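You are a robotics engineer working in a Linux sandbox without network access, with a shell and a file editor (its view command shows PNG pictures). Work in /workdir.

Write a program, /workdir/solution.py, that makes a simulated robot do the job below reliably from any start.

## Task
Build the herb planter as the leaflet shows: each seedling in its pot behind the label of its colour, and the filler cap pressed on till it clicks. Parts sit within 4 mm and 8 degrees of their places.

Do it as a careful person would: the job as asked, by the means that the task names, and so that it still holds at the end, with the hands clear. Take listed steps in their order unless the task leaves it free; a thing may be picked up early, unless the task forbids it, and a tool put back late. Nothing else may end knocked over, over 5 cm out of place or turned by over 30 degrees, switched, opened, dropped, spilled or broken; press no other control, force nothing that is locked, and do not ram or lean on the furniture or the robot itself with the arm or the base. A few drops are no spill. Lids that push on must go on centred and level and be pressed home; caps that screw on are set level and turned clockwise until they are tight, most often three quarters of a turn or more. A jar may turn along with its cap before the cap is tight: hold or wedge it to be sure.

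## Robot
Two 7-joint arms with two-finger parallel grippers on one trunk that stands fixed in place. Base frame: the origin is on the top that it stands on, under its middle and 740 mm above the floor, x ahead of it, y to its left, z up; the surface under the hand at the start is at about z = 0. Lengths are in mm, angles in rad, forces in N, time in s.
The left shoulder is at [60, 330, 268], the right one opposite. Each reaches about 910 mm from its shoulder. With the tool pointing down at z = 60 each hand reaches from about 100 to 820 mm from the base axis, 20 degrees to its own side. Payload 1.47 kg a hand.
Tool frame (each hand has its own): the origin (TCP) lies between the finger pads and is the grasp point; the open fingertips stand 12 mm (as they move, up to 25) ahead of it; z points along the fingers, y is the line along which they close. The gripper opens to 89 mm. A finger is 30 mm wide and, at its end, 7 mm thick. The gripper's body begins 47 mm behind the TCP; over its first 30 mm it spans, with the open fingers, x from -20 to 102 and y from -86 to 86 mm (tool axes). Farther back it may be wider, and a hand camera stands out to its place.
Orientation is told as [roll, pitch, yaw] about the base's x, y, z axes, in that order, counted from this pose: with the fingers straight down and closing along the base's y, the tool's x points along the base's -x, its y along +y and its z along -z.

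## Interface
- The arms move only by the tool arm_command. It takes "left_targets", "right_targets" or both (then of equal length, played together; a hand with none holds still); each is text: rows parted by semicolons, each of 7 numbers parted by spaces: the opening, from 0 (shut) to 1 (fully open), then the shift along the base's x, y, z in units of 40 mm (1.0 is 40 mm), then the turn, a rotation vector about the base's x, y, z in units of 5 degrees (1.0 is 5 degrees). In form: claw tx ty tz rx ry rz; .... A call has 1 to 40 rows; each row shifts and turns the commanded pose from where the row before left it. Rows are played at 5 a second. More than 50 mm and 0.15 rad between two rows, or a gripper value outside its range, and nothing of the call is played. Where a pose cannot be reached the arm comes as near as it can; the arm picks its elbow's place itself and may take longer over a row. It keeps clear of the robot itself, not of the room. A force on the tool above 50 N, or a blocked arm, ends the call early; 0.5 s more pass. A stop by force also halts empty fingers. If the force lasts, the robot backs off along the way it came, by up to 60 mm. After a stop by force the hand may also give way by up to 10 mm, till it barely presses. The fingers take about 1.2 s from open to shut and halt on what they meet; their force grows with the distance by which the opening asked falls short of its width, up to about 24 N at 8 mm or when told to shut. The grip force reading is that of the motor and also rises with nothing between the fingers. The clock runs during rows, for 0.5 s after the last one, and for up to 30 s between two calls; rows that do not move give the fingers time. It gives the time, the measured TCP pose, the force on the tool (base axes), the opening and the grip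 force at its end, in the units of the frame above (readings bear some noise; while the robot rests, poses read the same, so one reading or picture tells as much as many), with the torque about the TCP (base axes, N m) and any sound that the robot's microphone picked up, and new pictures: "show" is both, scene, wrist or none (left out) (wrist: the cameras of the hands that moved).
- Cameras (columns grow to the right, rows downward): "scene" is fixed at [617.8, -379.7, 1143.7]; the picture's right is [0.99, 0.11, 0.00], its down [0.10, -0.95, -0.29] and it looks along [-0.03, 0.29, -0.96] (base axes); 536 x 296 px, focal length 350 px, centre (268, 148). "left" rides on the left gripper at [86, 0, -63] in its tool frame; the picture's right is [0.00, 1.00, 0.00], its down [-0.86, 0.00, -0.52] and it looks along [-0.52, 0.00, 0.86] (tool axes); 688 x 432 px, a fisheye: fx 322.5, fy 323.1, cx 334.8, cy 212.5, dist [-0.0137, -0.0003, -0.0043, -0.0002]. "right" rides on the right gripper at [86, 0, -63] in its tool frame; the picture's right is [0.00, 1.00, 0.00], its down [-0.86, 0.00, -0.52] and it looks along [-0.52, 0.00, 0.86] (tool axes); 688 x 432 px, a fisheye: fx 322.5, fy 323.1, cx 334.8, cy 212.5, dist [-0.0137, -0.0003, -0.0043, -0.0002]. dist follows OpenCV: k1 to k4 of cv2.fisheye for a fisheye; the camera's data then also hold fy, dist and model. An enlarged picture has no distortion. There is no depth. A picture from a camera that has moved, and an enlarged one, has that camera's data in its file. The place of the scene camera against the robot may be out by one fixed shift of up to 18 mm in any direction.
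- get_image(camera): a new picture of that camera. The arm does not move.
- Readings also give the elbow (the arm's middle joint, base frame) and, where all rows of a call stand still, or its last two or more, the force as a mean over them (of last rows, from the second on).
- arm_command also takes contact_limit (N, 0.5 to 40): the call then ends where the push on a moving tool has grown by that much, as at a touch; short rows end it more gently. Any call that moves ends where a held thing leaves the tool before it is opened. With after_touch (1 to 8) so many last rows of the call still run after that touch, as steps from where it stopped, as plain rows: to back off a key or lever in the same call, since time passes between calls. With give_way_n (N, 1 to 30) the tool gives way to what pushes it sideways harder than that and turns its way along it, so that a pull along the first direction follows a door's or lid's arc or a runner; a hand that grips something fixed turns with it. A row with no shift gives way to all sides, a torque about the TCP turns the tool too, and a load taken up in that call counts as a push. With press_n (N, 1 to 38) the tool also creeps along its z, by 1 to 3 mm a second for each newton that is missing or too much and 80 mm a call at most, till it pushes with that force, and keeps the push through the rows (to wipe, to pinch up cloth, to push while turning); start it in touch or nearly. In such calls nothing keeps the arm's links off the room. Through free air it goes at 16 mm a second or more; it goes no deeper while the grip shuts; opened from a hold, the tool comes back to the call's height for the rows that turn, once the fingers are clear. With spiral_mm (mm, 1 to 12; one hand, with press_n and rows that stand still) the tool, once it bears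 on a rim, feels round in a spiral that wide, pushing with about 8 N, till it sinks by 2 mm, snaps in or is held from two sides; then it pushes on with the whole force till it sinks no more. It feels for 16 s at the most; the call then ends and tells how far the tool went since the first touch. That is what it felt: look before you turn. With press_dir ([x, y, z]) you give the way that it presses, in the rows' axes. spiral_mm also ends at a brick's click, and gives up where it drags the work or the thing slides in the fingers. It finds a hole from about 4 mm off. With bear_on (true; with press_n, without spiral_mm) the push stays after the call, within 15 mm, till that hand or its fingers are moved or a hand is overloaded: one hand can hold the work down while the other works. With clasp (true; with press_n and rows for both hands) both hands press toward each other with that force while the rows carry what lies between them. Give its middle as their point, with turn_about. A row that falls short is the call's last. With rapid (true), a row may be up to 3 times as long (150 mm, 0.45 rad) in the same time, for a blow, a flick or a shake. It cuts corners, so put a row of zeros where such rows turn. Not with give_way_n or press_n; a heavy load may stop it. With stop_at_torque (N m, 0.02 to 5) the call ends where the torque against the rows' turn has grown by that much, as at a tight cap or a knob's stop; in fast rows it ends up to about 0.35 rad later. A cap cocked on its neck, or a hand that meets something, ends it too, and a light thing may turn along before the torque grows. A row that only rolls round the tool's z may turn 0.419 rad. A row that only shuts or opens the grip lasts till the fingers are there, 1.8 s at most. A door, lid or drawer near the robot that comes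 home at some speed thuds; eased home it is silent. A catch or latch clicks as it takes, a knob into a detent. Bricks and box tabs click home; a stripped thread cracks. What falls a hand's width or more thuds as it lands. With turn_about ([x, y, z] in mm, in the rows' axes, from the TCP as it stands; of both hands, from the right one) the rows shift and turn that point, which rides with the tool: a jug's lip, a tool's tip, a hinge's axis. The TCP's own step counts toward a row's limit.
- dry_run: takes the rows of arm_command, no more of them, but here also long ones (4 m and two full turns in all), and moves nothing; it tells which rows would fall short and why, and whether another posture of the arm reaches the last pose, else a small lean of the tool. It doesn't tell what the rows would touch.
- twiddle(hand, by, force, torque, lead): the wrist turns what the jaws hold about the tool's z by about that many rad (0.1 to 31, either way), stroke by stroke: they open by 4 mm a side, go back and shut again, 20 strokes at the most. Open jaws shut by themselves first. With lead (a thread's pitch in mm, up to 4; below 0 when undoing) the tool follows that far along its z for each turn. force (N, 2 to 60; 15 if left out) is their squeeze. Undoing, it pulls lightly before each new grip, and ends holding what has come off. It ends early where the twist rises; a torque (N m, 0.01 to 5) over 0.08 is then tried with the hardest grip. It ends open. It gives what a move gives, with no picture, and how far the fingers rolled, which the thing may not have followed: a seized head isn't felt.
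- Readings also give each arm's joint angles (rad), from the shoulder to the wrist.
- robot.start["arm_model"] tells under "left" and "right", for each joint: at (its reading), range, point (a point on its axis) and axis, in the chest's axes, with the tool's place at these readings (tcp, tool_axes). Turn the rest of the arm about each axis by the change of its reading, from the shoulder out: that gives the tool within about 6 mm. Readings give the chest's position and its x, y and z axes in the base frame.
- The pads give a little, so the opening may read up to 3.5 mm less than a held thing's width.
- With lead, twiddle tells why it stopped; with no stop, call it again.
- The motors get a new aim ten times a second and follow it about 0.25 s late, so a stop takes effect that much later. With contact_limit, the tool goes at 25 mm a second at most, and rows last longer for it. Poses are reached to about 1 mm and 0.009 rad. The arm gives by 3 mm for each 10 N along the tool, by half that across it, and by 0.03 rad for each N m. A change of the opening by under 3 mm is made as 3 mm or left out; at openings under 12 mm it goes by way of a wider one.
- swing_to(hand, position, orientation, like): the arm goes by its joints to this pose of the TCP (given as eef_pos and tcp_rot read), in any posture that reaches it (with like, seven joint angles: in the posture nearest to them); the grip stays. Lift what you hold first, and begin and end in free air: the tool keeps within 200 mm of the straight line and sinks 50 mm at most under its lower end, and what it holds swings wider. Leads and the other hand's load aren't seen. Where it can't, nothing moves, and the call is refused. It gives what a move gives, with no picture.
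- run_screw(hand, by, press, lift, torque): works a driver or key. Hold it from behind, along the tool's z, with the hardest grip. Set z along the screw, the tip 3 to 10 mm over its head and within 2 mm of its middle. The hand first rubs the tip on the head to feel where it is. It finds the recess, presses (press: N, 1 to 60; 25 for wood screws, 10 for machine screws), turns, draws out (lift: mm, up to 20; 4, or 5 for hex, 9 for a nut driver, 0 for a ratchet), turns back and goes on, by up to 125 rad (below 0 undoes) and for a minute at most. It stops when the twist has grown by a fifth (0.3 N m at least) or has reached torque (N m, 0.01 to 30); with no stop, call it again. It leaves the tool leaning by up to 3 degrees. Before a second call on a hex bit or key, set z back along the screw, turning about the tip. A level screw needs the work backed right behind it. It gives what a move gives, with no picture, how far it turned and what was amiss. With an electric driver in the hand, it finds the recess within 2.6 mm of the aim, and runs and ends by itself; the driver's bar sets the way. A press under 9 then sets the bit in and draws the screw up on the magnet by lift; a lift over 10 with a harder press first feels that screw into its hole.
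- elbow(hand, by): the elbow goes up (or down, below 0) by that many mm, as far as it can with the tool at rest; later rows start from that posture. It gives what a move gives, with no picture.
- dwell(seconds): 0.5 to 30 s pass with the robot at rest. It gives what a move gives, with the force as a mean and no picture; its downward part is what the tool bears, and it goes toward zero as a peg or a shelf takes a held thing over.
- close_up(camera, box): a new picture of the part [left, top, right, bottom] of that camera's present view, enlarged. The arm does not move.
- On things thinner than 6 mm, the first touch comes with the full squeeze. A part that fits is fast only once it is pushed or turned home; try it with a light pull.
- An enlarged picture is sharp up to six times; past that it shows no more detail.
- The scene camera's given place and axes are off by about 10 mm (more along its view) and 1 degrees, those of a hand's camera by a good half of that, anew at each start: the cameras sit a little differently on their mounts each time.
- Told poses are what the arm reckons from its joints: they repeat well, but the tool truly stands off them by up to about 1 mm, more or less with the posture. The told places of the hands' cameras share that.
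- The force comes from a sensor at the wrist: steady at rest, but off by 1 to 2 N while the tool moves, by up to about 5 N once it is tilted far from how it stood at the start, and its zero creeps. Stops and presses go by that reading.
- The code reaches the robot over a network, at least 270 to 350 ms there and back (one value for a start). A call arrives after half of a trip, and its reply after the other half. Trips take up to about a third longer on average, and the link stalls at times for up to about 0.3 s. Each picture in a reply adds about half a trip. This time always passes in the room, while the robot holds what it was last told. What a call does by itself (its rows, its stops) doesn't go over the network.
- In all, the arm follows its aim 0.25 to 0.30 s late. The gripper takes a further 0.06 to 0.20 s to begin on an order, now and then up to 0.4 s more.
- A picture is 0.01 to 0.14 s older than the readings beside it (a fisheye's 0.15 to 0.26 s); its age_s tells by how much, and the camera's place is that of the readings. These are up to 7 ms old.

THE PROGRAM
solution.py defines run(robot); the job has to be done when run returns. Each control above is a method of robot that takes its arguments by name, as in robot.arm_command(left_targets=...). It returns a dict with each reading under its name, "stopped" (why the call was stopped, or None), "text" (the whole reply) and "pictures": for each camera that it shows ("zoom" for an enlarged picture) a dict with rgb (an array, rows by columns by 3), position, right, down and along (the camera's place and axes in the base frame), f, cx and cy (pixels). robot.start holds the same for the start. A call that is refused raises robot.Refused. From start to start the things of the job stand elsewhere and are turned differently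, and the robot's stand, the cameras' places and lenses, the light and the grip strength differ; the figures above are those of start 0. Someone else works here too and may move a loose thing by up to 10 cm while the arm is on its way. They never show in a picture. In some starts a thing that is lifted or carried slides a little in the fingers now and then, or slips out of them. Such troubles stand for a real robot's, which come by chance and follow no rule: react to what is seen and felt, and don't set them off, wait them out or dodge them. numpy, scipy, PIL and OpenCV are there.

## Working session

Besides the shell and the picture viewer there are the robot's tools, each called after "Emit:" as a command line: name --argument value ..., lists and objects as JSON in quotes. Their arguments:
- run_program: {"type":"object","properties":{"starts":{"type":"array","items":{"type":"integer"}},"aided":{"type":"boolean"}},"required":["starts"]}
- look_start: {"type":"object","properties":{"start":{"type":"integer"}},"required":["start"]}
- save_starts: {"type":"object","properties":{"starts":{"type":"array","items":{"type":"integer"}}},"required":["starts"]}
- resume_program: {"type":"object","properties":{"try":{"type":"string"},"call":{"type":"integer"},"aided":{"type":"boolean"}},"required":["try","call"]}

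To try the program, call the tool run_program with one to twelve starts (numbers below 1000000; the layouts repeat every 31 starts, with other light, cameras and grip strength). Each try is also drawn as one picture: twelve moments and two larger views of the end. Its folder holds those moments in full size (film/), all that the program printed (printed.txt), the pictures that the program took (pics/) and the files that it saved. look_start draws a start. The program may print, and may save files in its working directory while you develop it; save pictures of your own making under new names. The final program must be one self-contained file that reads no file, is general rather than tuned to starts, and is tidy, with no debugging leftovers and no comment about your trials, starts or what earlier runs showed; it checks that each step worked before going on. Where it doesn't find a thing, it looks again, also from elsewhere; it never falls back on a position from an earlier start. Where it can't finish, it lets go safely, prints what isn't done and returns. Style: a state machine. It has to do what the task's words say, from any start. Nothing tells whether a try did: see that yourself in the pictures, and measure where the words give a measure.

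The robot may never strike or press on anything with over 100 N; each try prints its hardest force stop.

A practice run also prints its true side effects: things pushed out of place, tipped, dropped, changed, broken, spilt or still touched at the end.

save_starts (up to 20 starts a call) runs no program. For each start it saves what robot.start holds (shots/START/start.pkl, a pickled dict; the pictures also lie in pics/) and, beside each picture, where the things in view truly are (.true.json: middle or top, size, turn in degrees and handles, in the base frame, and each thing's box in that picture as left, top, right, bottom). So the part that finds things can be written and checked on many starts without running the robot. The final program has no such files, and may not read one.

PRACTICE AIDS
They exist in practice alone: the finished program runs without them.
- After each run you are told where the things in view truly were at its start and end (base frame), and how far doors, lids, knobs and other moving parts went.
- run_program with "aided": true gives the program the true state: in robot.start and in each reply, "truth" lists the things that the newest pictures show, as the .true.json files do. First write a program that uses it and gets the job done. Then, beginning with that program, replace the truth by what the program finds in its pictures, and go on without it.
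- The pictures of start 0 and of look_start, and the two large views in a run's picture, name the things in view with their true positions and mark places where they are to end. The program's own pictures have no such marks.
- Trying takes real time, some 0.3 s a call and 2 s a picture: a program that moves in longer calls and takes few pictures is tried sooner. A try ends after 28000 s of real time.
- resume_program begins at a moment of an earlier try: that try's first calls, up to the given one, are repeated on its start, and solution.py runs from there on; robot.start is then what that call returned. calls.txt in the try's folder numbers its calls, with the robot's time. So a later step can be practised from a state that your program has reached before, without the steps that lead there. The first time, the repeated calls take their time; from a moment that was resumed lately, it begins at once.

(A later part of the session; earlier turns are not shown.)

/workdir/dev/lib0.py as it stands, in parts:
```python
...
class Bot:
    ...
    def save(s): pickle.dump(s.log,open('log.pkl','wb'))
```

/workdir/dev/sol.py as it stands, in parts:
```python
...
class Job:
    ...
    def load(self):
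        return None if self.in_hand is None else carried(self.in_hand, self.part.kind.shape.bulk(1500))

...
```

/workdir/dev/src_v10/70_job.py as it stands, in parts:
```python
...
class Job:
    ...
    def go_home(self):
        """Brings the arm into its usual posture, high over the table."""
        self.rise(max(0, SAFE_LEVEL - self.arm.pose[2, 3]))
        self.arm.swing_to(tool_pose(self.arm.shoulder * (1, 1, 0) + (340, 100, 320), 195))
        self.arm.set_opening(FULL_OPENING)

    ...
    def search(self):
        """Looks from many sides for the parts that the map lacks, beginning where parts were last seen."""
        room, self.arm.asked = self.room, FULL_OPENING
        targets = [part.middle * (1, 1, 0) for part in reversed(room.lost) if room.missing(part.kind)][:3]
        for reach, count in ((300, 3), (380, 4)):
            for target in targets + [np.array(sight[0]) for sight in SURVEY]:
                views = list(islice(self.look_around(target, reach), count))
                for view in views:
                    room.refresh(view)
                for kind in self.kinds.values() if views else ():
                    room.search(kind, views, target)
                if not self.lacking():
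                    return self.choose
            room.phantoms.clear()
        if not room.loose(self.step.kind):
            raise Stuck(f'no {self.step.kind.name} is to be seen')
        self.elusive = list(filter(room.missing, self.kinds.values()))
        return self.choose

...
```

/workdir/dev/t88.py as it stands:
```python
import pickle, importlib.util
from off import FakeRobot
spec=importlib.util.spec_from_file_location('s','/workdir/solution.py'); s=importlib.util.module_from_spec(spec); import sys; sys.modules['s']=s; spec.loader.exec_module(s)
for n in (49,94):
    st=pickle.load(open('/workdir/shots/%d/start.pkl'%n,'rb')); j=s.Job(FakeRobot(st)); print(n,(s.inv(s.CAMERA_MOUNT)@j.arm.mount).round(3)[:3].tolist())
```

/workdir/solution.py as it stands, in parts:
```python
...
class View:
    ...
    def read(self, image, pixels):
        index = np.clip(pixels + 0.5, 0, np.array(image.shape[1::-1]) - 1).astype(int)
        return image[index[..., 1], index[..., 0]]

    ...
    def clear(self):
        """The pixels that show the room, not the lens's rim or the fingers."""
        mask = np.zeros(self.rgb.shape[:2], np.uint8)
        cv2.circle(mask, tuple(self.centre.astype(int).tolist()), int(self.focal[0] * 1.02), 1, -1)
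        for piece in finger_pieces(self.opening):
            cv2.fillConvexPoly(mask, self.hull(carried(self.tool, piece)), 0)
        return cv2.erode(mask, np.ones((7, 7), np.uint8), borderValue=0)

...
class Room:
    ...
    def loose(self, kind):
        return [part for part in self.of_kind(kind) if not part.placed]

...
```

```bash
cd /workdir; cp dev/final_v10.py solution.py; d=$(ls -d runs/*start107 | tail -1); echo $d; grep -v "free (" $d/trace.txt | cut -c1-300 | head -50
```

```text
runs/059_start107
[283    0s p0] > _resync
[284  565s p0] at (403.5 -264.0 211.0) r(-0.2 -9.7 -104.6) [-1.567, 0.771, 2.08, 2.344, -0.75, 1.464, -0.433] [0.997, -0.562, -0.834, 1.838, -0.412, 1.691, 0.4]
[284  565s p0] > choose
[285  565s p0]    dry False 50 (468.5 -273.7 141.8) r(0.0 45.0 -119.0) right hand would fall short: row 12, 13, 14 (row 12: the arm would meet the robot's body; short by 9.0 mm and 0.0 rad; another posture of the arm reaches the last pose)
[285  565s p0] refused cost 7.2 (135.6 247.0 40.9) r(-0.0 -42.7 -152.2) (468.5 -273.7 141.8) r(0.0 45.0 -119.0)
[286  565s p0]    dry False 93 (473.9 -275.0 141.8) r(0.0 -45.0 91.0) right hand would fall short: row 11 (row 11: the arm would meet the robot's body; short by 9.0 mm and 0.0 rad; another posture of the arm reaches the last pose)
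[286  565s p0] refused cost 7.5 (136.9 244.5 40.6) r(20.0 40.8 41.8) (473.9 -275.0 141.8) r(0.0 -45.0 91.0)
[287  565s p0]    dry True 90 (479.8 -270.0 105.3) r(0.0 -45.0 136.0) every row is in reach
[287  565s p0] plan cloche [ 88. 222.  28.] cost 13.4 w 56 take (105.5 226.4 35.9) r(37.9 35.7 53.6) leave (479.8 -270.0 105.3) r(0.0 -45.0 136.0) 9
[287  565s p0] > approach
[290  576s p1] look (52.1 204.8 27.7) r(0.0 90.0 26.1) E0.51 C0.55 
[292  579s p2] look (52.2 205.6 27.8) r(0.0 90.0 25.7) E0.53 C0.59 
[292  579s p2] both (52.1 205.4 27.8) r(-0.0 90.0 25.7)
[292  579s p2] > grasp
[294  584s p2] descend 68.5 left 50.3 F [-0.4  0.8 -0.7]  None
[294  584s p2] > back_off
[295  586s p2] > choose
[296  586s p2]    dry False 71 (468.5 -273.7 141.8) r(0.0 45.0 -119.0) right hand would fall short: row 3, 4, 5, 6, 7, 8, 9, 10, 11, 12, 13, 14, 15, 16, 17, 18, 19, 20, 21, 22, 23, 24 (row 3: the arm would meet the other arm; short by 35.0 mm and 0.227 rad; another posture of the arm reaches the las
[296  586s p2] refused cost 6.4 (136.6 246.1 38.7) r(0.0 -45.0 -154.3) (468.5 -273.7 141.8) r(0.0 45.0 -119.0)
[297  586s p2]    dry False 69 (473.9 -275.0 141.8) r(0.0 -45.0 91.0) right hand would fall short: row 2, 3, 4, 5, 6 (row 2: the arm would meet the robot's body; short by 11.0 mm and 0.087 rad; another posture of the arm reaches the last pose)
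[297  586s p2] refused cost 7.6 (137.8 243.6 38.3) r(20.7 43.1 40.3) (473.9 -275.0 141.8) r(0.0 -45.0 91.0)
[298  586s p2]    dry False 77 (483.7 -273.9 85.4) r(0.0 60.0 -44.0) right hand would fall short: row 3, 4, 5, 6, 7, 8, 9, 10, 11, 12, 13, 14, 15, 16, 17 (row 3: the arm would meet the other arm; short by 32.0 mm and 0.209 rad; another posture of the arm reaches the last pose)
[298  586s p2] refused cost 16.0 (88.8 215.4 39.9) r(-33.7 -25.6 -138.2) (483.7 -273.9 85.4) r(0.0 60.0 -44.0)
[299  586s p2]    dry False 50 (483.4 -254.2 85.4) r(0.0 -60.0 -134.0) right hand would fall short: row 4, 5 (row 4: the arm would meet the other arm; short by 82.0 mm and 0.0 rad; another posture of the arm reaches the last pose)
[299  586s p2] refused cost 16.6 (88.8 215.4 39.9) r(33.7 25.6 41.8) (483.4 -254.2 85.4) r(0.0 -60.0 -134.0)
[300  586s p2]    dry False 49 (483.0 -254.6 69.6) r(0.0 -45.0 -134.0) right hand would fall short: row 2, 3, 4 (row 2: the arm would meet the other arm; short by 28.0 mm and 0.0 rad; another posture of the arm reaches the last pose)
[300  586s p2] refused cost 16.9 (74.5 208.8 39.4) r(39.2 37.7 52.3) (483.0 -254.6 69.6) r(0.0 -45.0 -134.0)
[301  586s p2]    dry False 70 (476.7 -274.6 141.8) r(0.0 -45.0 106.0) right hand would fall short: row 5 (row 5: the arm would meet the robot's body; short by 6.0 mm and 0.0 rad; another posture of the arm reaches the last pose)
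[301  586s p2] refused cost 16.9 (139.9 239.2 35.5) r(54.7 30.0 61.0) (476.7 -274.6 141.8) r(0.0 -45.0 106.0)
[302  586s p2]    dry False 71 (473.9 -275.0 141.8) r(0.0 -45.0 91.0) right hand would fall short: row 2, 3, 4, 5 (row 2: the arm would meet the robot's body; short by 17.0 mm and 0.227 rad; another posture of the arm reaches the last pose)
[302  586s p2] refused cost 9.4 (136.6 246.1 38.7) r(-0.0 45.0 25.7) (473.9 -275.0 141.8) r(0.0 -45.0 91.0)
[303  586s p2]    dry False 66 (476.7 -274.6 141.8) r(0.0 -45.0 106.0) right hand would fall short: row 4, 5 (row 4: the arm would meet the robot's body; short by 17.0 mm and 0.0 rad; another posture of the arm reaches the last pose)
[303  586s p2] refused cost 11.5 (138.9 241.2 37.2) r(39.2 37.7 52.3) (476.7 -274.6 141.8) r(0.0 -45.0 106.0)
[304  586s p2]    dry False 75 (227.8 60.6 103.8) r(-0.0 45.0 -75.0) right hand would fall short: row 3, 4, 5, 6, 7, 8, 9, 10, 11, 12, 13, 14, 15, 16, 17, 18, 19, 20, 21, 22, 23 (row 3: the arm would meet the other arm; short by 35.0 mm and 0.227 rad; another posture of the arm reaches the last pose
[304  586s p2] refused cost 6.4 (136.6 246.1 38.7) r(0.0 -45.0 -154.3) (227.8 60.6 103.8) r(-0.0 45.0 -75.0)
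[305  586s p2]    dry False 33 (214.6 73.8 103.8) r(0.0 -45.0 -15.0) right hand would fall short: row 4, 5, 6, 7, 8, 9, 10, 11, 12 (row 4: the arm would meet the robot's body; short by 11.0 mm and 0.07 rad; another posture of the arm reaches the last pose)
[305  586s p2] refused cost 7.6 (137.8 243.6 38.3) r(20.7 43.1 40.3) (214.6 73.8 103.8) r(0.0 -45.0 -15.0)
[306  586s p2]    dry False 75 (231.9 59.0 47.4) r(0.0 60.0 -60.0) right hand would fall short: row 3, 4, 5, 6, 7, 8, 9, 10, 11, 12, 13, 14, 15, 16, 17, 18, 19 (row 3: the arm would meet the other arm; short by 32.0 mm and 0.209 rad; another posture of the arm reaches the last pose)
[306  586s p2] refused cost 15.0 (88.8 215.4 39.9) r(-33.7 -25.6 -138.2) (231.9 59.0 47.4) r(0.0 60.0 -60.0)
[307  586s p2]    dry False 65 (232.6 -31.6 103.8) r(0.0 -45.0 135.0) right hand would fall short: row 5 (row 5: the arm would meet the robot's body; short by 6.0 mm and 0.0 rad; another posture of the arm reaches the last pose)
[307  586s p2] refused cost 17.0 (139.9 239.2 35.5) r(54.7 30.0 61.0) (232.6 -31.6 103.8) r(0.0 -45.0 135.0)
[308  586s p2]    dry False 35 (214.6 73.8 103.8) r(0.0 -45.0 -15.0) right hand would fall short: row 2, 3, 4, 5, 6, 7, 8 (row 2: the arm would meet the other arm; short by 6.0 mm and 0.087 rad; another posture of the arm reaches the last pose)
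[308  586s p2] refused cost 9.3 (136.6 246.1 38.7) r(-0.0 45.0 25.7) (214.6 73.8 103.8) r(0.0 -45.0 -15.0)
[309  586s p2]    dry False 32 (214.6 73.8 103.8) r(0.0 -45.0 -15.0) right hand would fall short: row 7, 8, 9, 10 (row 7: the arm would meet the robot's body; short by 56.0 mm and 0.0 rad; another posture of the arm reaches the last pose)
[309  586s p2] refused cost 11.6 (138.9 241.2 37.2) r(39.2 37.7 52.3) (214.6 73.8 103.8) r(0.0 -45.0 -15.0)
[310  586s p2]    dry False 32 (195.9 87.8 51.1) r(0.0 -45.0 -30.0) right hand would fall short: row 1, 2, 3, 4, 5, 6, 7, 8, 9, 10, 11, 12, 13, 14, 15, 16, 17, 18, 19, 20, 21, 22, 23, 24 (row 1: the arm would meet the other arm; short by 93.0 mm and 0.0 rad; another posture of the arm reaches the la
[310  586s p2] refused cost 4.8 (57.9 208.1 41.2) r(-0.0 -45.0 25.7) (195.9 87.8 51.1) r(0.0 -45.0 -30.0)
[311  586s p2]    dry False 60 (225.0 29.8 48.5) r(0.0 -45.0 -90.0) right hand would fall short: row 4, 5, 6, 7, 8, 9, 10, 11, 12, 13, 14, 15, 16, 17, 18, 19, 20, 21, 22, 23, 24, 25, 26, 27, 28, 29, 30, 31 (row 4: the arm would meet the other arm; short by 18.0 mm and 0.122 rad; another posture of t
[311  586s p2] refused cost 6.1 (136.6 246.1 38.7) r(0.0 -45.0 -154.3) (225.0 29.8 48.5) r(0.0 -45.0 -90.0)
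[312  586s p2]    dry False 50 (195.9 87.8 51.1) r(0.0 45.0 150.0) right hand would fall short: row 15, 16, 17, 18, 19, 20, 21 (row 15: the arm would meet the other arm; short by 4.0 mm and 0.209 rad; another posture of the arm reaches the last pose)
```

```bash
cd /workdir; grep -v "free (" runs/059_start107/trace.txt | tail -n +51 | sed 's/right hand would fall short: row [0-9, ]*//; s/; another posture.*//' | grep -v " refused cost" | cut -c1-200 | head -70; python3 - <<'E'
import pickle
st,L=pickle.load(open('/workdir/runs/059_start107/log.pkl','rb'))
for i in range(4,12):
    n,k,r=L[i]; print(283+i+1,n,{a:b for a,b in k.items() if 'targets' not in a},r.get('right_eef_pos'),r.get('right_elbow'),r.get('right_joint angles'),r.get('stopped'),[l for l in r.get('text','').split('\n') if 'short' in l or 'reach' in l or 'meet' in l][:2])
E
```

```text
[313  586s p2]    dry False 29 (251.9 24.4 48.5) r(-0.0 45.0 -60.0) (row 4: the arm would meet the robot's body; short by 11.0 mm and 0.07 rad
[314  586s p2]    dry False 30 (203.1 83.6 51.4) r(0.0 -25.0 -30.0) (row 1: the arm would meet the other arm; short by 95.0 mm and 0.0 rad
[315  586s p2]    dry False 52 (225.0 45.8 51.4) r(0.0 25.0 -90.0) (row 6: the arm would meet the other arm; short by 16.0 mm and 0.087 rad
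[316  586s p2]    dry False 58 (223.0 -27.5 47.6) r(0.0 0.0 -120.0) (row 4: the arm would meet the other arm; short by 5.0 mm and 0.07 rad
[317  586s p2]    dry True 30 (202.5 84.0 47.6) r(0.0 0.0 -30.0) every row is in reach
[317  586s p2] detour cloche [ 88. 223.  28.] cost 9.9 w 56 take (66.9 207.0 36.3) r(30.0 -0.0 25.7) leave (202.5 84.0 47.6) r(0.0 0.0 -30.0) 10
[317  586s p2] > approach
[319  610s p3] look (51.0 208.1 27.7) r(0.0 90.0 24.2) E0.54 C0.49 
[321  613s p4] look (51.0 208.0 27.3) r(-0.0 89.9 23.9) E0.65 C0.88 
[321  613s p4] both (51.1 208.2 27.1) r(0.0 89.9 24.1)
[321  613s p4] > grasp
[323  620s p4] descend 68.3 left -0.2 F [-0.1  1.  -0.4]  None
[324  622s p4] shut 56.1 27.4 F [-0.6  1.1  2.1] off [0.34 0.42 0.68]
[325  622s p5] held (0.2 1.5 0.1) r(0.0 -0.6 -0.0) E0.60 C0.74 
[325  622s p5] > lift
[327  625s p6] feel 56.1 27.2 
[327  625s p6] in hand still E0.52 best E0.52 C0.67 (0.0 -0.0 -0.0) r(0.0 0.0 -0.0)  
[327  625s p6] > carry
[329  632s p6] > align
[330  632s p7] feel 56.1 27.4 
[330  632s p7] in hand still E0.54 best E0.54 C0.94 (-0.0 0.0 0.0) r(0.0 0.0 0.0)  
[330  632s p7] miss [-0.07 -0.14 -9.29] askew 0.2
[332  634s p8] feel 56.1 27.1 
[332  634s p8] in hand still E0.59 best E0.59 C0.93 (0.0 -0.0 0.0) r(-0.0 0.0 0.0)  
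[332  634s p8] miss [ 0.06 -0.07  0.4 ] askew 0.2
[333  636s p8] > insert
[334  638s p8] descend 7.1 left 2.4 F [-0.2 -0.9  4.7]  None
[334  638s p8] insert (0, 0) early 0.0 short -0.1
[334  638s p8] > release
[336  642s p8] > check
[337  642s p9] check cloche (-1.7 2.9 -0.8) r(-0.6 -0.8 0.0) off 4.1 E0.56 C0.00 
[338  642s p9]    dry True 26 (257.9 71.0 171.6) r(0.0 0.0 180.0) every row is in reach
[340  650s p10] check cloche (-1.9 2.7 -1.0) r(-0.5 -0.8 0.0) off 4.1 E0.57 C0.36 
[340  650s p10] > choose
[341  650s p10]    dry True 35 (466.0 -256.7 141.8) r(0.0 45.0 136.0) every row is in reach
[341  650s p10] plan cloche [226.  75.  38.] cost 3.0 w 14 take (273.0 48.8 49.6) r(0.0 -44.5 150.9) leave (466.0 -256.7 141.8) r(0.0 45.0 136.0) 42
[341  650s p10] > approach
[343  656s p11] look (190.3 94.6 37.6) r(90.0 60.0 60.6) E0.48 C0.82 
[345  659s p12] look (190.6 93.8 37.9) r(90.0 60.0 61.1) E0.71 C0.65 
[345  659s p12] both (190.5 94.0 37.9) r(90.0 60.0 61.0)
[345  659s p12] > grasp
[347  665s p12] descend 68.1 left 0.0 F [-0.4  0.9 -0.4]  None
[348  667s p12] shut 13.6 28.5 F [-0.8  0.4  0.3] off [-0.01  1.21  0.22]
[349  667s p13] held (0.9 -0.3 -0.4) r(-0.1 -0.3 0.0) E0.63 C0.43 
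[349  667s p13] > lift
[351  670s p14] feel 13.6 27.6 
[351  670s p14] in hand still E0.62 best E0.62 C0.44 (-0.0 -0.0 0.0) r(-0.0 0.0 -0.0)  
[351  670s p14] > carry
[353  677s p14] > align
[354  677s p15] feel 13.6 28.7 
[354  677s p15] in hand still E0.73 best E0.73 C0.46 (-0.0 -0.0 0.0) r(0.0 0.0 0.0)  
[354  677s p15] planter (428.8 -279.4 42.6) r(0.1 0.1 0.6) E0.78 C0.95
[354  677s p15] miss [  0.1    0.44 -39.62] askew 0.5
[356  680s p16] feel 13.6 28.2 
[356  680s p16] in hand still E0.60 best E0.60 C0.55 (0.0 -0.0 0.0) r(-0.0 0.0 0.0)  
[356  680s p16] planter (429.0 -279.3 42.6) r(0.2 0.2 0.6) E0.83 C0.96
[356  680s p16] miss [0.37 0.44 0.05] askew 0.6
[357  683s p16] > insert
[358  686s p16] descend 21.2 left 2.7 F [ 0.1 -0.4  4.2]  None
[358  686s p16] insert (0, 0) early 0.0 short 0.2
[358  686s p16] > release
[360  690s p16] > check
[361  690s p17] planter (428.9 -279.3 42.6) r(0.0 0.1 0.5) E0.83 C0.94
[361  690s p17] check cloche (-0.6 3.7 -2.3) r(2.4 1.2 0.0) off 3.1 E0.61 C0.68 
[362  690s p17]    dry True 17 (507.0 -265.0 222.4) r(0.0 0.0 180.0) every row is in reach
[364  696s p18] planter (428.9 -279.6 42.2) r(0.3 0.2 0.4) E0.77 C0.96
[364  696s p18] check cloche (1.2 0.5 -0.3) r(-0.2 -0.2 0.0) off 1.3 E0.59 C0.72 
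[364  696s p18] > choose
[364  696s p18] > leave
[365  698s p18] Not done: green label, purple label, yellow label, gauge, cap, the cap's click
288 arm_command {} [106.6, 225.0, 165.0] [325.1, -198.9, 303.1] [0.281, 1.45, 1.569, 1.566, -0.59, 1.365, -2.11] None []
289 arm_command {'contact_limit': 10} [106.7, 225.8, 162.8] [324.9, -198.2, 303.1] [0.284, 1.452, 1.566, 1.564, -0.592, 1.363, -2.112] None []
290 get_image {'camera': 'right'} None None None None []
291 arm_command {} [105.0, 226.7, 111.5] [327.8, -201.0, 275.0] [0.271, 1.536, 1.504, 1.588, -0.632, 1.293, -2.119] None []
292 get_image {'camera': 'right'} None None None None []
293 arm_command {} [105.0, 226.7, 111.6] [327.8, -201.0, 275.0] [0.271, 1.536, 1.504, 1.59, -0.63, 1.293, -2.119] None []
294 arm_command {'contact_limit': 6} [105.9, 226.4, 93.4] [327.8, -201.0, 267.9] [0.272, 1.553, 1.478, 1.587, -0.644, 1.276, -2.14] None ["right hand out of reach, approached as far as the arm can: row 5 (row 5: the arm would meet the robot's body; short by 5.0 mm and 0.0 rad)"]
295 arm_command {} [105.4, 226.3, 142.8] [327.9, -201.9, 290.2] [0.269, 1.489, 1.536, 1.587, -0.59, 1.318, -2.098] None []
```

```bash
cd /workdir/dev; python3 - <<'E'
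p='src/70_job.py'; s=open(p).read()
old="""            room.phantoms.clear()
        if not room.loose(self.step.kind):"""
assert s.count(old)==1
s=s.replace(old,"""            room.phantoms.clear()
            self.go_home()
        if not room.loose(self.step.kind):""")
open(p,'w').write(s)
E
./mk.sh final; python3 lint.py ../solution.py; awk 'length>120' ../solution.py; grep -n "note(\|truth\|debug" ../solution.py; cp ../solution.py final_v11.py; rm -rf src_v11; cp -r src src_v11; diff final_v10.py final_v11.py; timeout 60 python3 t88.py
```

```text
unused global run
undefined set()
168c168
<     def rows(self, poses, step=40.0, turn_step=8.0):
---
>     def rows(self, poses, step=40.0, turn_step=8.0, opening=None):
170c170
<         rows = []
---
>         rows, claw = [], min(opening or self.asked, FULL_OPENING) / FULL_OPENING
174c174
<             row = np.r_[self.asked / FULL_OPENING, move / count / 40, turn / count / 5]
---
>             row = np.r_[claw, move / count / 40, turn / count / 5]
195c195
<     def can_follow(self, poses):
---
>     def can_follow(self, poses, opening=None):
198c198
<         sparse = poses[::len(poses) // 36 + 1] + poses[-1:]
---
>         rows = self.rows(poses[::len(poses) // 36 + 1] + poses[-1:], 1000, 170, opening)
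200c200
<             reply = self.robot.dry_run(**{self.side + '_targets': '; '.join(self.rows(sparse, 1000, 170))})
---
>             reply = self.robot.dry_run(**{self.side + '_targets': '; '.join(rows)})
1365,1367c1365,1368
<         """The first of these plans that the arm finds within its reach; the likes of failed grips are skipped."""
<         refused = list(failed)
<         for plan in plans:
---
>         """The first of these plans that the arm finds within its reach. The likes of failed grips are skipped, and
>         the likes of refused ones are left for last."""
>         refused = []
>         for (likeness, most), plan in product(((25, 30), (5, 45)), plans):
1369,1370c1370,1372
<             unlike = [norm(turn_between(take, other)) + distance(take, other) > 25 for other in refused]
<             if len(refused) < 30 and all(unlike):
---
>             unlike = [norm(turn_between(take, other)) + distance(take, other) > least
>                       for others, least in ((failed, 25), (refused, likeness)) for other in others]
>             if len(refused) < most and all(unlike):
1373c1375
<                 if self.arm.can_follow(way + self.route(take, leave, plan.grip.width, load)):
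---
>                 if self.arm.can_follow(way + self.route(take, leave, plan.grip.width, load), plan.grip.wide):
1748a1751
>             self.go_home()
49 [[1.0, 0.001, -0.001, -0.5], [-0.001, 1.0, 0.0, 0.291], [0.001, -0.0, 1.0, 0.292]]
94 [[1.0, -0.001, -0.0, -0.0], [0.001, 1.0, -0.002, 0.665], [0.0, 0.002, 1.0, 5.7]]
```

Emit:
run_program --starts '[138,169,112,113,114,115]'

```text
start 138: the program ran to its end; ended at 862 s after 473 calls; force stops 0; side effects: none; picture: runs/060_start138/film.png
truly, at the start (base frame, mm): glazed trough middle [430.0, -96.0, 35.0], turned 0.0 degrees; planter deck middle [430.0, 41.0, 32.0], turned 0.0 degrees; clay herb pot middle [225.0, 71.0, 30.0], turned 0.0 degrees; sweet basil seedling middle [620.0, -24.0, 44.0], turned 0.0 degrees; sweet basil label middle [692.0, -119.0, 31.0], turned 0.0 degrees; herb cloche middle [86.0, 224.0, 28.0], turned 114.0 degrees; clay herb pot middle [225.0, -24.0, 30.0], turned 0.0 degrees; red perilla seedling middle [620.0, -119.0, 44.0], turned 0.0 degrees; red perilla label middle [692.0, 71.0, 31.0], turned 0.0 degrees; herb cloche middle [115.0, -24.0, 50.0], turned 0.0 degrees; clay herb pot middle [225.0, -119.0, 30.0], turned 0.0 degrees; golden marjoram seedling middle [621.0, 85.0, 44.0], turned 71.0 degrees; golden marjoram label middle [692.0, -24.0, 31.0], turned 0.0 degrees; herb cloche middle [115.0, -119.0, 50.0], turned 0.0 degrees; water gauge middle [765.0, 26.0, 48.0], turned 0.0 degrees; filler cap middle [749.0, -75.0, 20.0], turned -171.0 degrees
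truly, at the end (base frame, mm): glazed trough middle [431.0, -280.0, 25.0], turned 0.0 degrees; planter deck middle [432.0, -280.0, 52.0], turned 0.0 degrees; clay herb pot middle [338.0, -267.0, 42.0], turned -1.0 degrees; sweet basil seedling middle [338.0, -267.0, 60.0], turned 1.0 degrees; sweet basil label middle [337.0, -318.0, 69.0], turned 1.0 degrees; herb cloche middle [479.0, -266.0, 88.0], turned 117.0 degrees; clay herb pot middle [408.0, -266.0, 42.0], turned 0.0 degrees; red perilla seedling middle [408.0, -266.0, 60.0], turned 0.0 degrees; red perilla label middle [408.0, -317.0, 69.0], turned 0.0 degrees; herb cloche middle [338.0, -266.0, 88.0], turned 0.0 degrees; clay herb pot middle [478.0, -266.0, 42.0], turned 0.0 degrees; golden marjoram seedling middle [477.0, -267.0, 60.0], turned 72.0 degrees; golden marjoram label middle [477.0, -318.0, 69.0], turned 0.0 degrees; herb cloche middle [408.0, -266.0, 88.0], turned 0.0 degrees; water gauge middle [536.0, -254.0, 58.0], turned 0.0 degrees; filler cap middle [536.0, -302.0, 62.0], turned -171.0 degrees
The herb planter is built.

start 169: the program ran to its end; ended at 934 s after 472 calls; force stops 0; side effects: none; picture: runs/060_start169/film.png
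truly, at the start (base frame, mm): glazed trough middle [430.0, -96.0, 35.0], turned 0.0 degrees; planter deck middle [430.0, 41.0, 32.0], turned 0.0 degrees; clay herb pot middle [225.0, 71.0, 30.0], turned 0.0 degrees; sweet basil seedling middle [620.0, -24.0, 44.0], turned 0.0 degrees; sweet basil label middle [692.0, -119.0, 31.0], turned 0.0 degrees; herb cloche middle [86.0, 224.0, 28.0], turned 114.0 degrees; clay herb pot middle [225.0, -24.0, 30.0], turned 0.0 degrees; red perilla seedling middle [620.0, -119.0, 44.0], turned 0.0 degrees; red perilla label middle [692.0, 71.0, 31.0], turned 0.0 degrees; herb cloche middle [115.0, -24.0, 50.0], turned 0.0 degrees; clay herb pot middle [225.0, -119.0, 30.0], turned 0.0 degrees; golden marjoram seedling middle [621.0, 85.0, 44.0], turned 71.0 degrees; golden marjoram label middle [692.0, -24.0, 31.0], turned 0.0 degrees; herb cloche middle [115.0, -119.0, 50.0], turned 0.0 degrees; water gauge middle [765.0, 26.0, 48.0], turned 0.0 degrees; filler cap middle [749.0, -75.0, 20.0], turned -171.0 degrees
truly, at the end (base frame, mm): glazed trough middle [430.0, -283.0, 25.0], turned 0.0 degrees; planter deck middle [431.0, -284.0, 52.0], turned 0.0 degrees; clay herb pot middle [407.0, -270.0, 42.0], turned -1.0 degrees; sweet basil seedling middle [337.0, -270.0, 60.0], turned 1.0 degrees; sweet basil label middle [336.0, -321.0, 69.0], turned 0.0 degrees; herb cloche middle [477.0, -270.0, 88.0], turned 34.0 degrees; clay herb pot middle [336.0, -270.0, 42.0], turned 1.0 degrees; red perilla seedling middle [407.0, -271.0, 60.0], turned 0.0 degrees; red perilla label middle [407.0, -322.0, 69.0], turned 0.0 degrees; herb cloche middle [336.0, -270.0, 88.0], turned 1.0 degrees; clay herb pot middle [476.0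, -270.0, 42.0], turned 0.0 degrees; golden marjoram seedling middle [477.0, -269.0, 60.0], turned 72.0 degrees; golden marjoram label middle [476.0, -320.0, 69.0], turned 0.0 degrees; herb cloche middle [406.0, -271.0, 88.0], turned -1.0 degrees; water gauge middle [535.0, -257.0, 58.0], turned 1.0 degrees; filler cap middle [535.0, -305.0, 62.0], turned 160.0 degrees
The herb planter is built.

start 112: the program ran to its end; ended at 876 s after 460 calls; force stops 0; side effects: none; picture: runs/060_start112/film.png
truly, at the start (base frame, mm): glazed trough middle [367.0, -214.0, 32.0], turned 96.0 degrees; planter deck middle [430.0, 41.0, 32.0], turned 0.0 degrees; clay herb pot middle [225.0, 71.0, 30.0], turned 0.0 degrees; sweet basil seedling middle [620.0, -24.0, 44.0], turned 0.0 degrees; sweet basil label middle [692.0, -119.0, 31.0], turned 0.0 degrees; herb cloche middle [122.0, 98.0, 50.0], turned 41.0 degrees; clay herb pot middle [225.0, -24.0, 30.0], turned 0.0 degrees; red perilla seedling middle [620.0, -119.0, 44.0], turned 0.0 degrees; red perilla label middle [692.0, 71.0, 31.0], turned 0.0 degrees; herb cloche middle [115.0, -24.0, 50.0], turned 0.0 degrees; clay herb pot middle [225.0, -119.0, 30.0], turned 0.0 degrees; golden marjoram seedling middle [637.0, 86.0, 44.0], turned -134.0 degrees; golden marjoram label middle [692.0, -24.0, 31.0], turned 0.0 degrees; herb cloche middle [142.0, -218.0, 40.0], turned 108.0 degrees; water gauge middle [765.0, 26.0, 48.0], turned 0.0 degrees; filler cap middle [765.0, -74.0, 20.0], turned 0.0 degrees
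truly, at the end (base frame, mm): glazed trough middle [431.0, -273.0, 25.0], turned 1.0 degrees; planter deck middle [432.0, -274.0, 52.0], turned 1.0 degrees; clay herb pot middle [338.0, -262.0, 42.0], turned 0.0 degrees; sweet basil seedling middle [338.0, -261.0, 60.0], turned 4.0 degrees; sweet basil label middle [338.0, -313.0, 69.0], turned 1.0 degrees; herb cloche middle [408.0, -261.0, 88.0], turned 42.0 degrees; clay herb pot middle [407.0, -261.0, 42.0], turned 2.0 degrees; red perilla seedling middle [407.0, -262.0, 60.0], turned 1.0 degrees; red perilla label middle [408.0, -310.0, 69.0], turned 1.0 degrees; herb cloche middle [338.0, -261.0, 88.0], turned 0.0 degrees; clay herb pot middle [478.0, -259.0, 42.0], turned 1.0 degrees; golden marjoram seedling middle [478.0, -259.0, 60.0], turned -133.0 degrees; golden marjoram label middle [478.0, -309.0, 69.0], turned 1.0 degrees; herb cloche middle [478.0, -258.0, 88.0], turned 108.0 degrees; water gauge middle [535.0, -246.0, 58.0], turned 1.0 degrees; filler cap middle [536.0, -294.0, 62.0], turned -14.0 degrees
The green seedling has slipped from the fingers.
The herb planter is built.

start 113: the program ran to its end; ended at 784 s after 411 calls; force stops 0; side effects: none; picture: runs/060_start113/film.png
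truly, at the start (base frame, mm): glazed trough middle [426.0, -174.0, 34.0], turned 89.0 degrees; planter deck middle [430.0, 41.0, 32.0], turned 0.0 degrees; clay herb pot middle [225.0, 71.0, 30.0], turned 0.0 degrees; sweet basil seedling middle [620.0, -24.0, 44.0], turned 0.0 degrees; sweet basil label middle [692.0, -119.0, 31.0], turned 0.0 degrees; herb cloche middle [143.0, 65.0, 50.0], turned -124.0 degrees; clay herb pot middle [225.0, -24.0, 30.0], turned 0.0 degrees; red perilla seedling middle [620.0, -119.0, 44.0], turned 0.0 degrees; red perilla label middle [692.0, 71.0, 31.0], turned 0.0 degrees; herb cloche middle [115.0, -24.0, 50.0], turned 0.0 degrees; clay herb pot middle [225.0, -119.0, 30.0], turned 0.0 degrees; golden marjoram seedling middle [620.0, 71.0, 44.0], turned 0.0 degrees; golden marjoram label middle [692.0, -24.0, 31.0], turned 0.0 degrees; herb cloche middle [106.0, -210.0, 40.0], turned -172.0 degrees; water gauge middle [765.0, 26.0, 48.0], turned 0.0 degrees; filler cap middle [765.0, -74.0, 20.0], turned 0.0 degrees
truly, at the end (base frame, mm): glazed trough middle [432.0, -280.0, 25.0], turned 0.0 degrees; planter deck middle [432.0, -279.0, 52.0], turned 0.0 degrees; clay herb pot middle [408.0, -265.0, 42.0], turned 0.0 degrees; sweet basil seedling middle [338.0, -265.0, 60.0], turned 2.0 degrees; sweet basil label middle [338.0, -315.0, 69.0], turned 0.0 degrees; herb cloche middle [337.0, -265.0, 88.0], turned -124.0 degrees; clay herb pot middle [337.0, -266.0, 42.0], turned 0.0 degrees; red perilla seedling middle [408.0, -265.0, 60.0], turned 0.0 degrees; red perilla label middle [407.0, -317.0, 69.0], turned 0.0 degrees; herb cloche middle [408.0, -266.0, 88.0], turned 1.0 degrees; clay herb pot middle [477.0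, -265.0, 42.0], turned 0.0 degrees; golden marjoram seedling middle [476.0, -266.0, 60.0], turned 2.0 degrees; golden marjoram label middle [478.0, -315.0, 69.0], turned 0.0 degrees; herb cloche middle [477.0, -266.0, 88.0], turned -172.0 degrees; water gauge middle [537.0, -254.0, 58.0], turned 1.0 degrees; filler cap middle [536.0, -301.0, 62.0], turned 44.0 degrees
The herb planter is built.

start 114: the program ran to its end; ended at 1035 s after 515 calls; force stops 0; side effects: none; picture: runs/060_start114/film.png
truly, at the start (base frame, mm): glazed trough middle [430.0, -96.0, 35.0], turned 0.0 degrees; planter deck middle [430.0, 41.0, 32.0], turned 0.0 degrees; clay herb pot middle [225.0, 71.0, 30.0], turned 0.0 degrees; sweet basil seedling middle [620.0, -24.0, 44.0], turned 0.0 degrees; sweet basil label middle [692.0, -119.0, 31.0], turned 0.0 degrees; herb cloche middle [114.0, 183.0, 28.0], turned 174.0 degrees; clay herb pot middle [225.0, -24.0, 30.0], turned 0.0 degrees; red perilla seedling middle [620.0, -119.0, 44.0], turned 0.0 degrees; red perilla label middle [692.0, 71.0, 31.0], turned 0.0 degrees; herb cloche middle [115.0, -24.0, 50.0], turned 0.0 degrees; clay herb pot middle [225.0, -119.0, 30.0], turned 0.0 degrees; golden marjoram seedling middle [608.0, 82.0, 44.0], turned -37.0 degrees; golden marjoram label middle [692.0, -24.0, 31.0], turned 0.0 degrees; herb cloche middle [123.0, -213.0, 40.0], turned 23.0 degrees; water gauge middle [765.0, 26.0, 48.0], turned 0.0 degrees; filler cap middle [765.0, -74.0, 20.0], turned 0.0 degrees
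truly, at the end (base frame, mm): glazed trough middle [430.0, -283.0, 25.0], turned 0.0 degrees; planter deck middle [431.0, -283.0, 52.0], turned 0.0 degrees; clay herb pot middle [336.0, -269.0, 42.0], turned 0.0 degrees; sweet basil seedling middle [337.0, -270.0, 60.0], turned 1.0 degrees; sweet basil label middle [335.0, -321.0, 69.0], turned 0.0 degrees; herb cloche middle [476.0, -268.0, 88.0], turned 55.0 degrees; clay herb pot middle [406.0, -269.0, 42.0], turned 0.0 degrees; red perilla seedling middle [406.0, -269.0, 60.0], turned -2.0 degrees; red perilla label middle [406.0, -319.0, 69.0], turned 0.0 degrees; herb cloche middle [336.0, -269.0, 88.0], turned 0.0 degrees; clay herb pot middle [476.0, -269.0, 42.0], turned 0.0 degrees; golden marjoram seedling middle [476.0, -270.0, 60.0], turned -35.0 degrees; golden marjoram label middle [475.0, -319.0, 69.0], turned -180.0 degrees; herb cloche middle [406.0, -269.0, 88.0], turned 23.0 degrees; water gauge middle [535.0, -257.0, 58.0], turned 1.0 degrees; filler cap middle [535.0, -305.0, 62.0], turned 41.0 degrees
The yellow label has slipped from the fingers.
The herb planter is built.

start 115: the program ran to its end; ended at 921 s after 479 calls; force stops 0; side effects: none; picture: runs/060_start115/film.png
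truly, at the start (base frame, mm): glazed trough middle [430.0, -96.0, 35.0], turned 0.0 degrees; planter deck middle [430.0, 41.0, 32.0], turned 0.0 degrees; clay herb pot middle [225.0, 71.0, 30.0], turned 0.0 degrees; sweet basil seedling middle [620.0, -24.0, 44.0], turned 0.0 degrees; sweet basil label middle [692.0, -119.0, 31.0], turned 0.0 degrees; herb cloche middle [99.0, 144.0, 46.0], turned -6.0 degrees; clay herb pot middle [225.0, -24.0, 30.0], turned 0.0 degrees; red perilla seedling middle [620.0, -119.0, 44.0], turned 0.0 degrees; red perilla label middle [692.0, 71.0, 31.0], turned 0.0 degrees; herb cloche middle [142.0, 59.0, 50.0], turned -3.0 degrees; clay herb pot middle [225.0, -119.0, 30.0], turned 0.0 degrees; golden marjoram seedling middle [621.0, 84.0, 44.0], turned -62.0 degrees; golden marjoram label middle [692.0, -24.0, 31.0], turned 0.0 degrees; herb cloche middle [115.0, -119.0, 50.0], turned 0.0 degrees; water gauge middle [765.0, 26.0, 48.0], turned 0.0 degrees; filler cap middle [753.0, -85.0, 20.0], turned 103.0 degrees
truly, at the end (base frame, mm): glazed trough middle [434.0, -285.0, 25.0], turned 0.0 degrees; planter deck middle [435.0, -285.0, 52.0], turned 0.0 degrees; clay herb pot middle [340.0, -271.0, 42.0], turned -37.0 degrees; sweet basil seedling middle [341.0, -271.0, 60.0], turned 0.0 degrees; sweet basil label middle [340.0, -323.0, 69.0], turned 0.0 degrees; herb cloche middle [410.0, -272.0, 88.0], turned -21.0 degrees; clay herb pot middle [410.0, -272.0, 42.0], turned 11.0 degrees; red perilla seedling middle [409.0, -272.0, 60.0], turned 4.0 degrees; red perilla label middle [409.0, -323.0, 69.0], turned 0.0 degrees; herb cloche middle [341.0, -271.0, 88.0], turned -3.0 degrees; clay herb pot middle [480.0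, -271.0, 42.0], turned -1.0 degrees; golden marjoram seedling middle [480.0, -270.0, 60.0], turned -63.0 degrees; golden marjoram label middle [480.0, -323.0, 69.0], turned 0.0 degrees; herb cloche middle [481.0, -270.0, 88.0], turned -25.0 degrees; water gauge middle [539.0, -259.0, 58.0], turned -1.0 degrees; filler cap middle [539.0, -307.0, 62.0], turned 121.0 degrees
The cloche has slipped from the fingers.
The cap has slipped from the fingers.
The herb planter is built.
```

```bash
cd /workdir; cmp solution.py dev/final_v11.py && echo v11; python3 - <<'E'
import glob
from PIL import Image
out=Image.new('RGB',(1376,864))
for r,run in enumerate(('060_start114','060_start113')):
    fs=sorted(glob.glob(f'/workdir/runs/{run}/pics/*_right.png'))
    for c,f in enumerate((fs[-8],fs[-1])): out.paste(Image.open(f).convert('RGB'),(688*c,432*r))
out.save('/tmp/m1.png')
E
```

```text
v11
```

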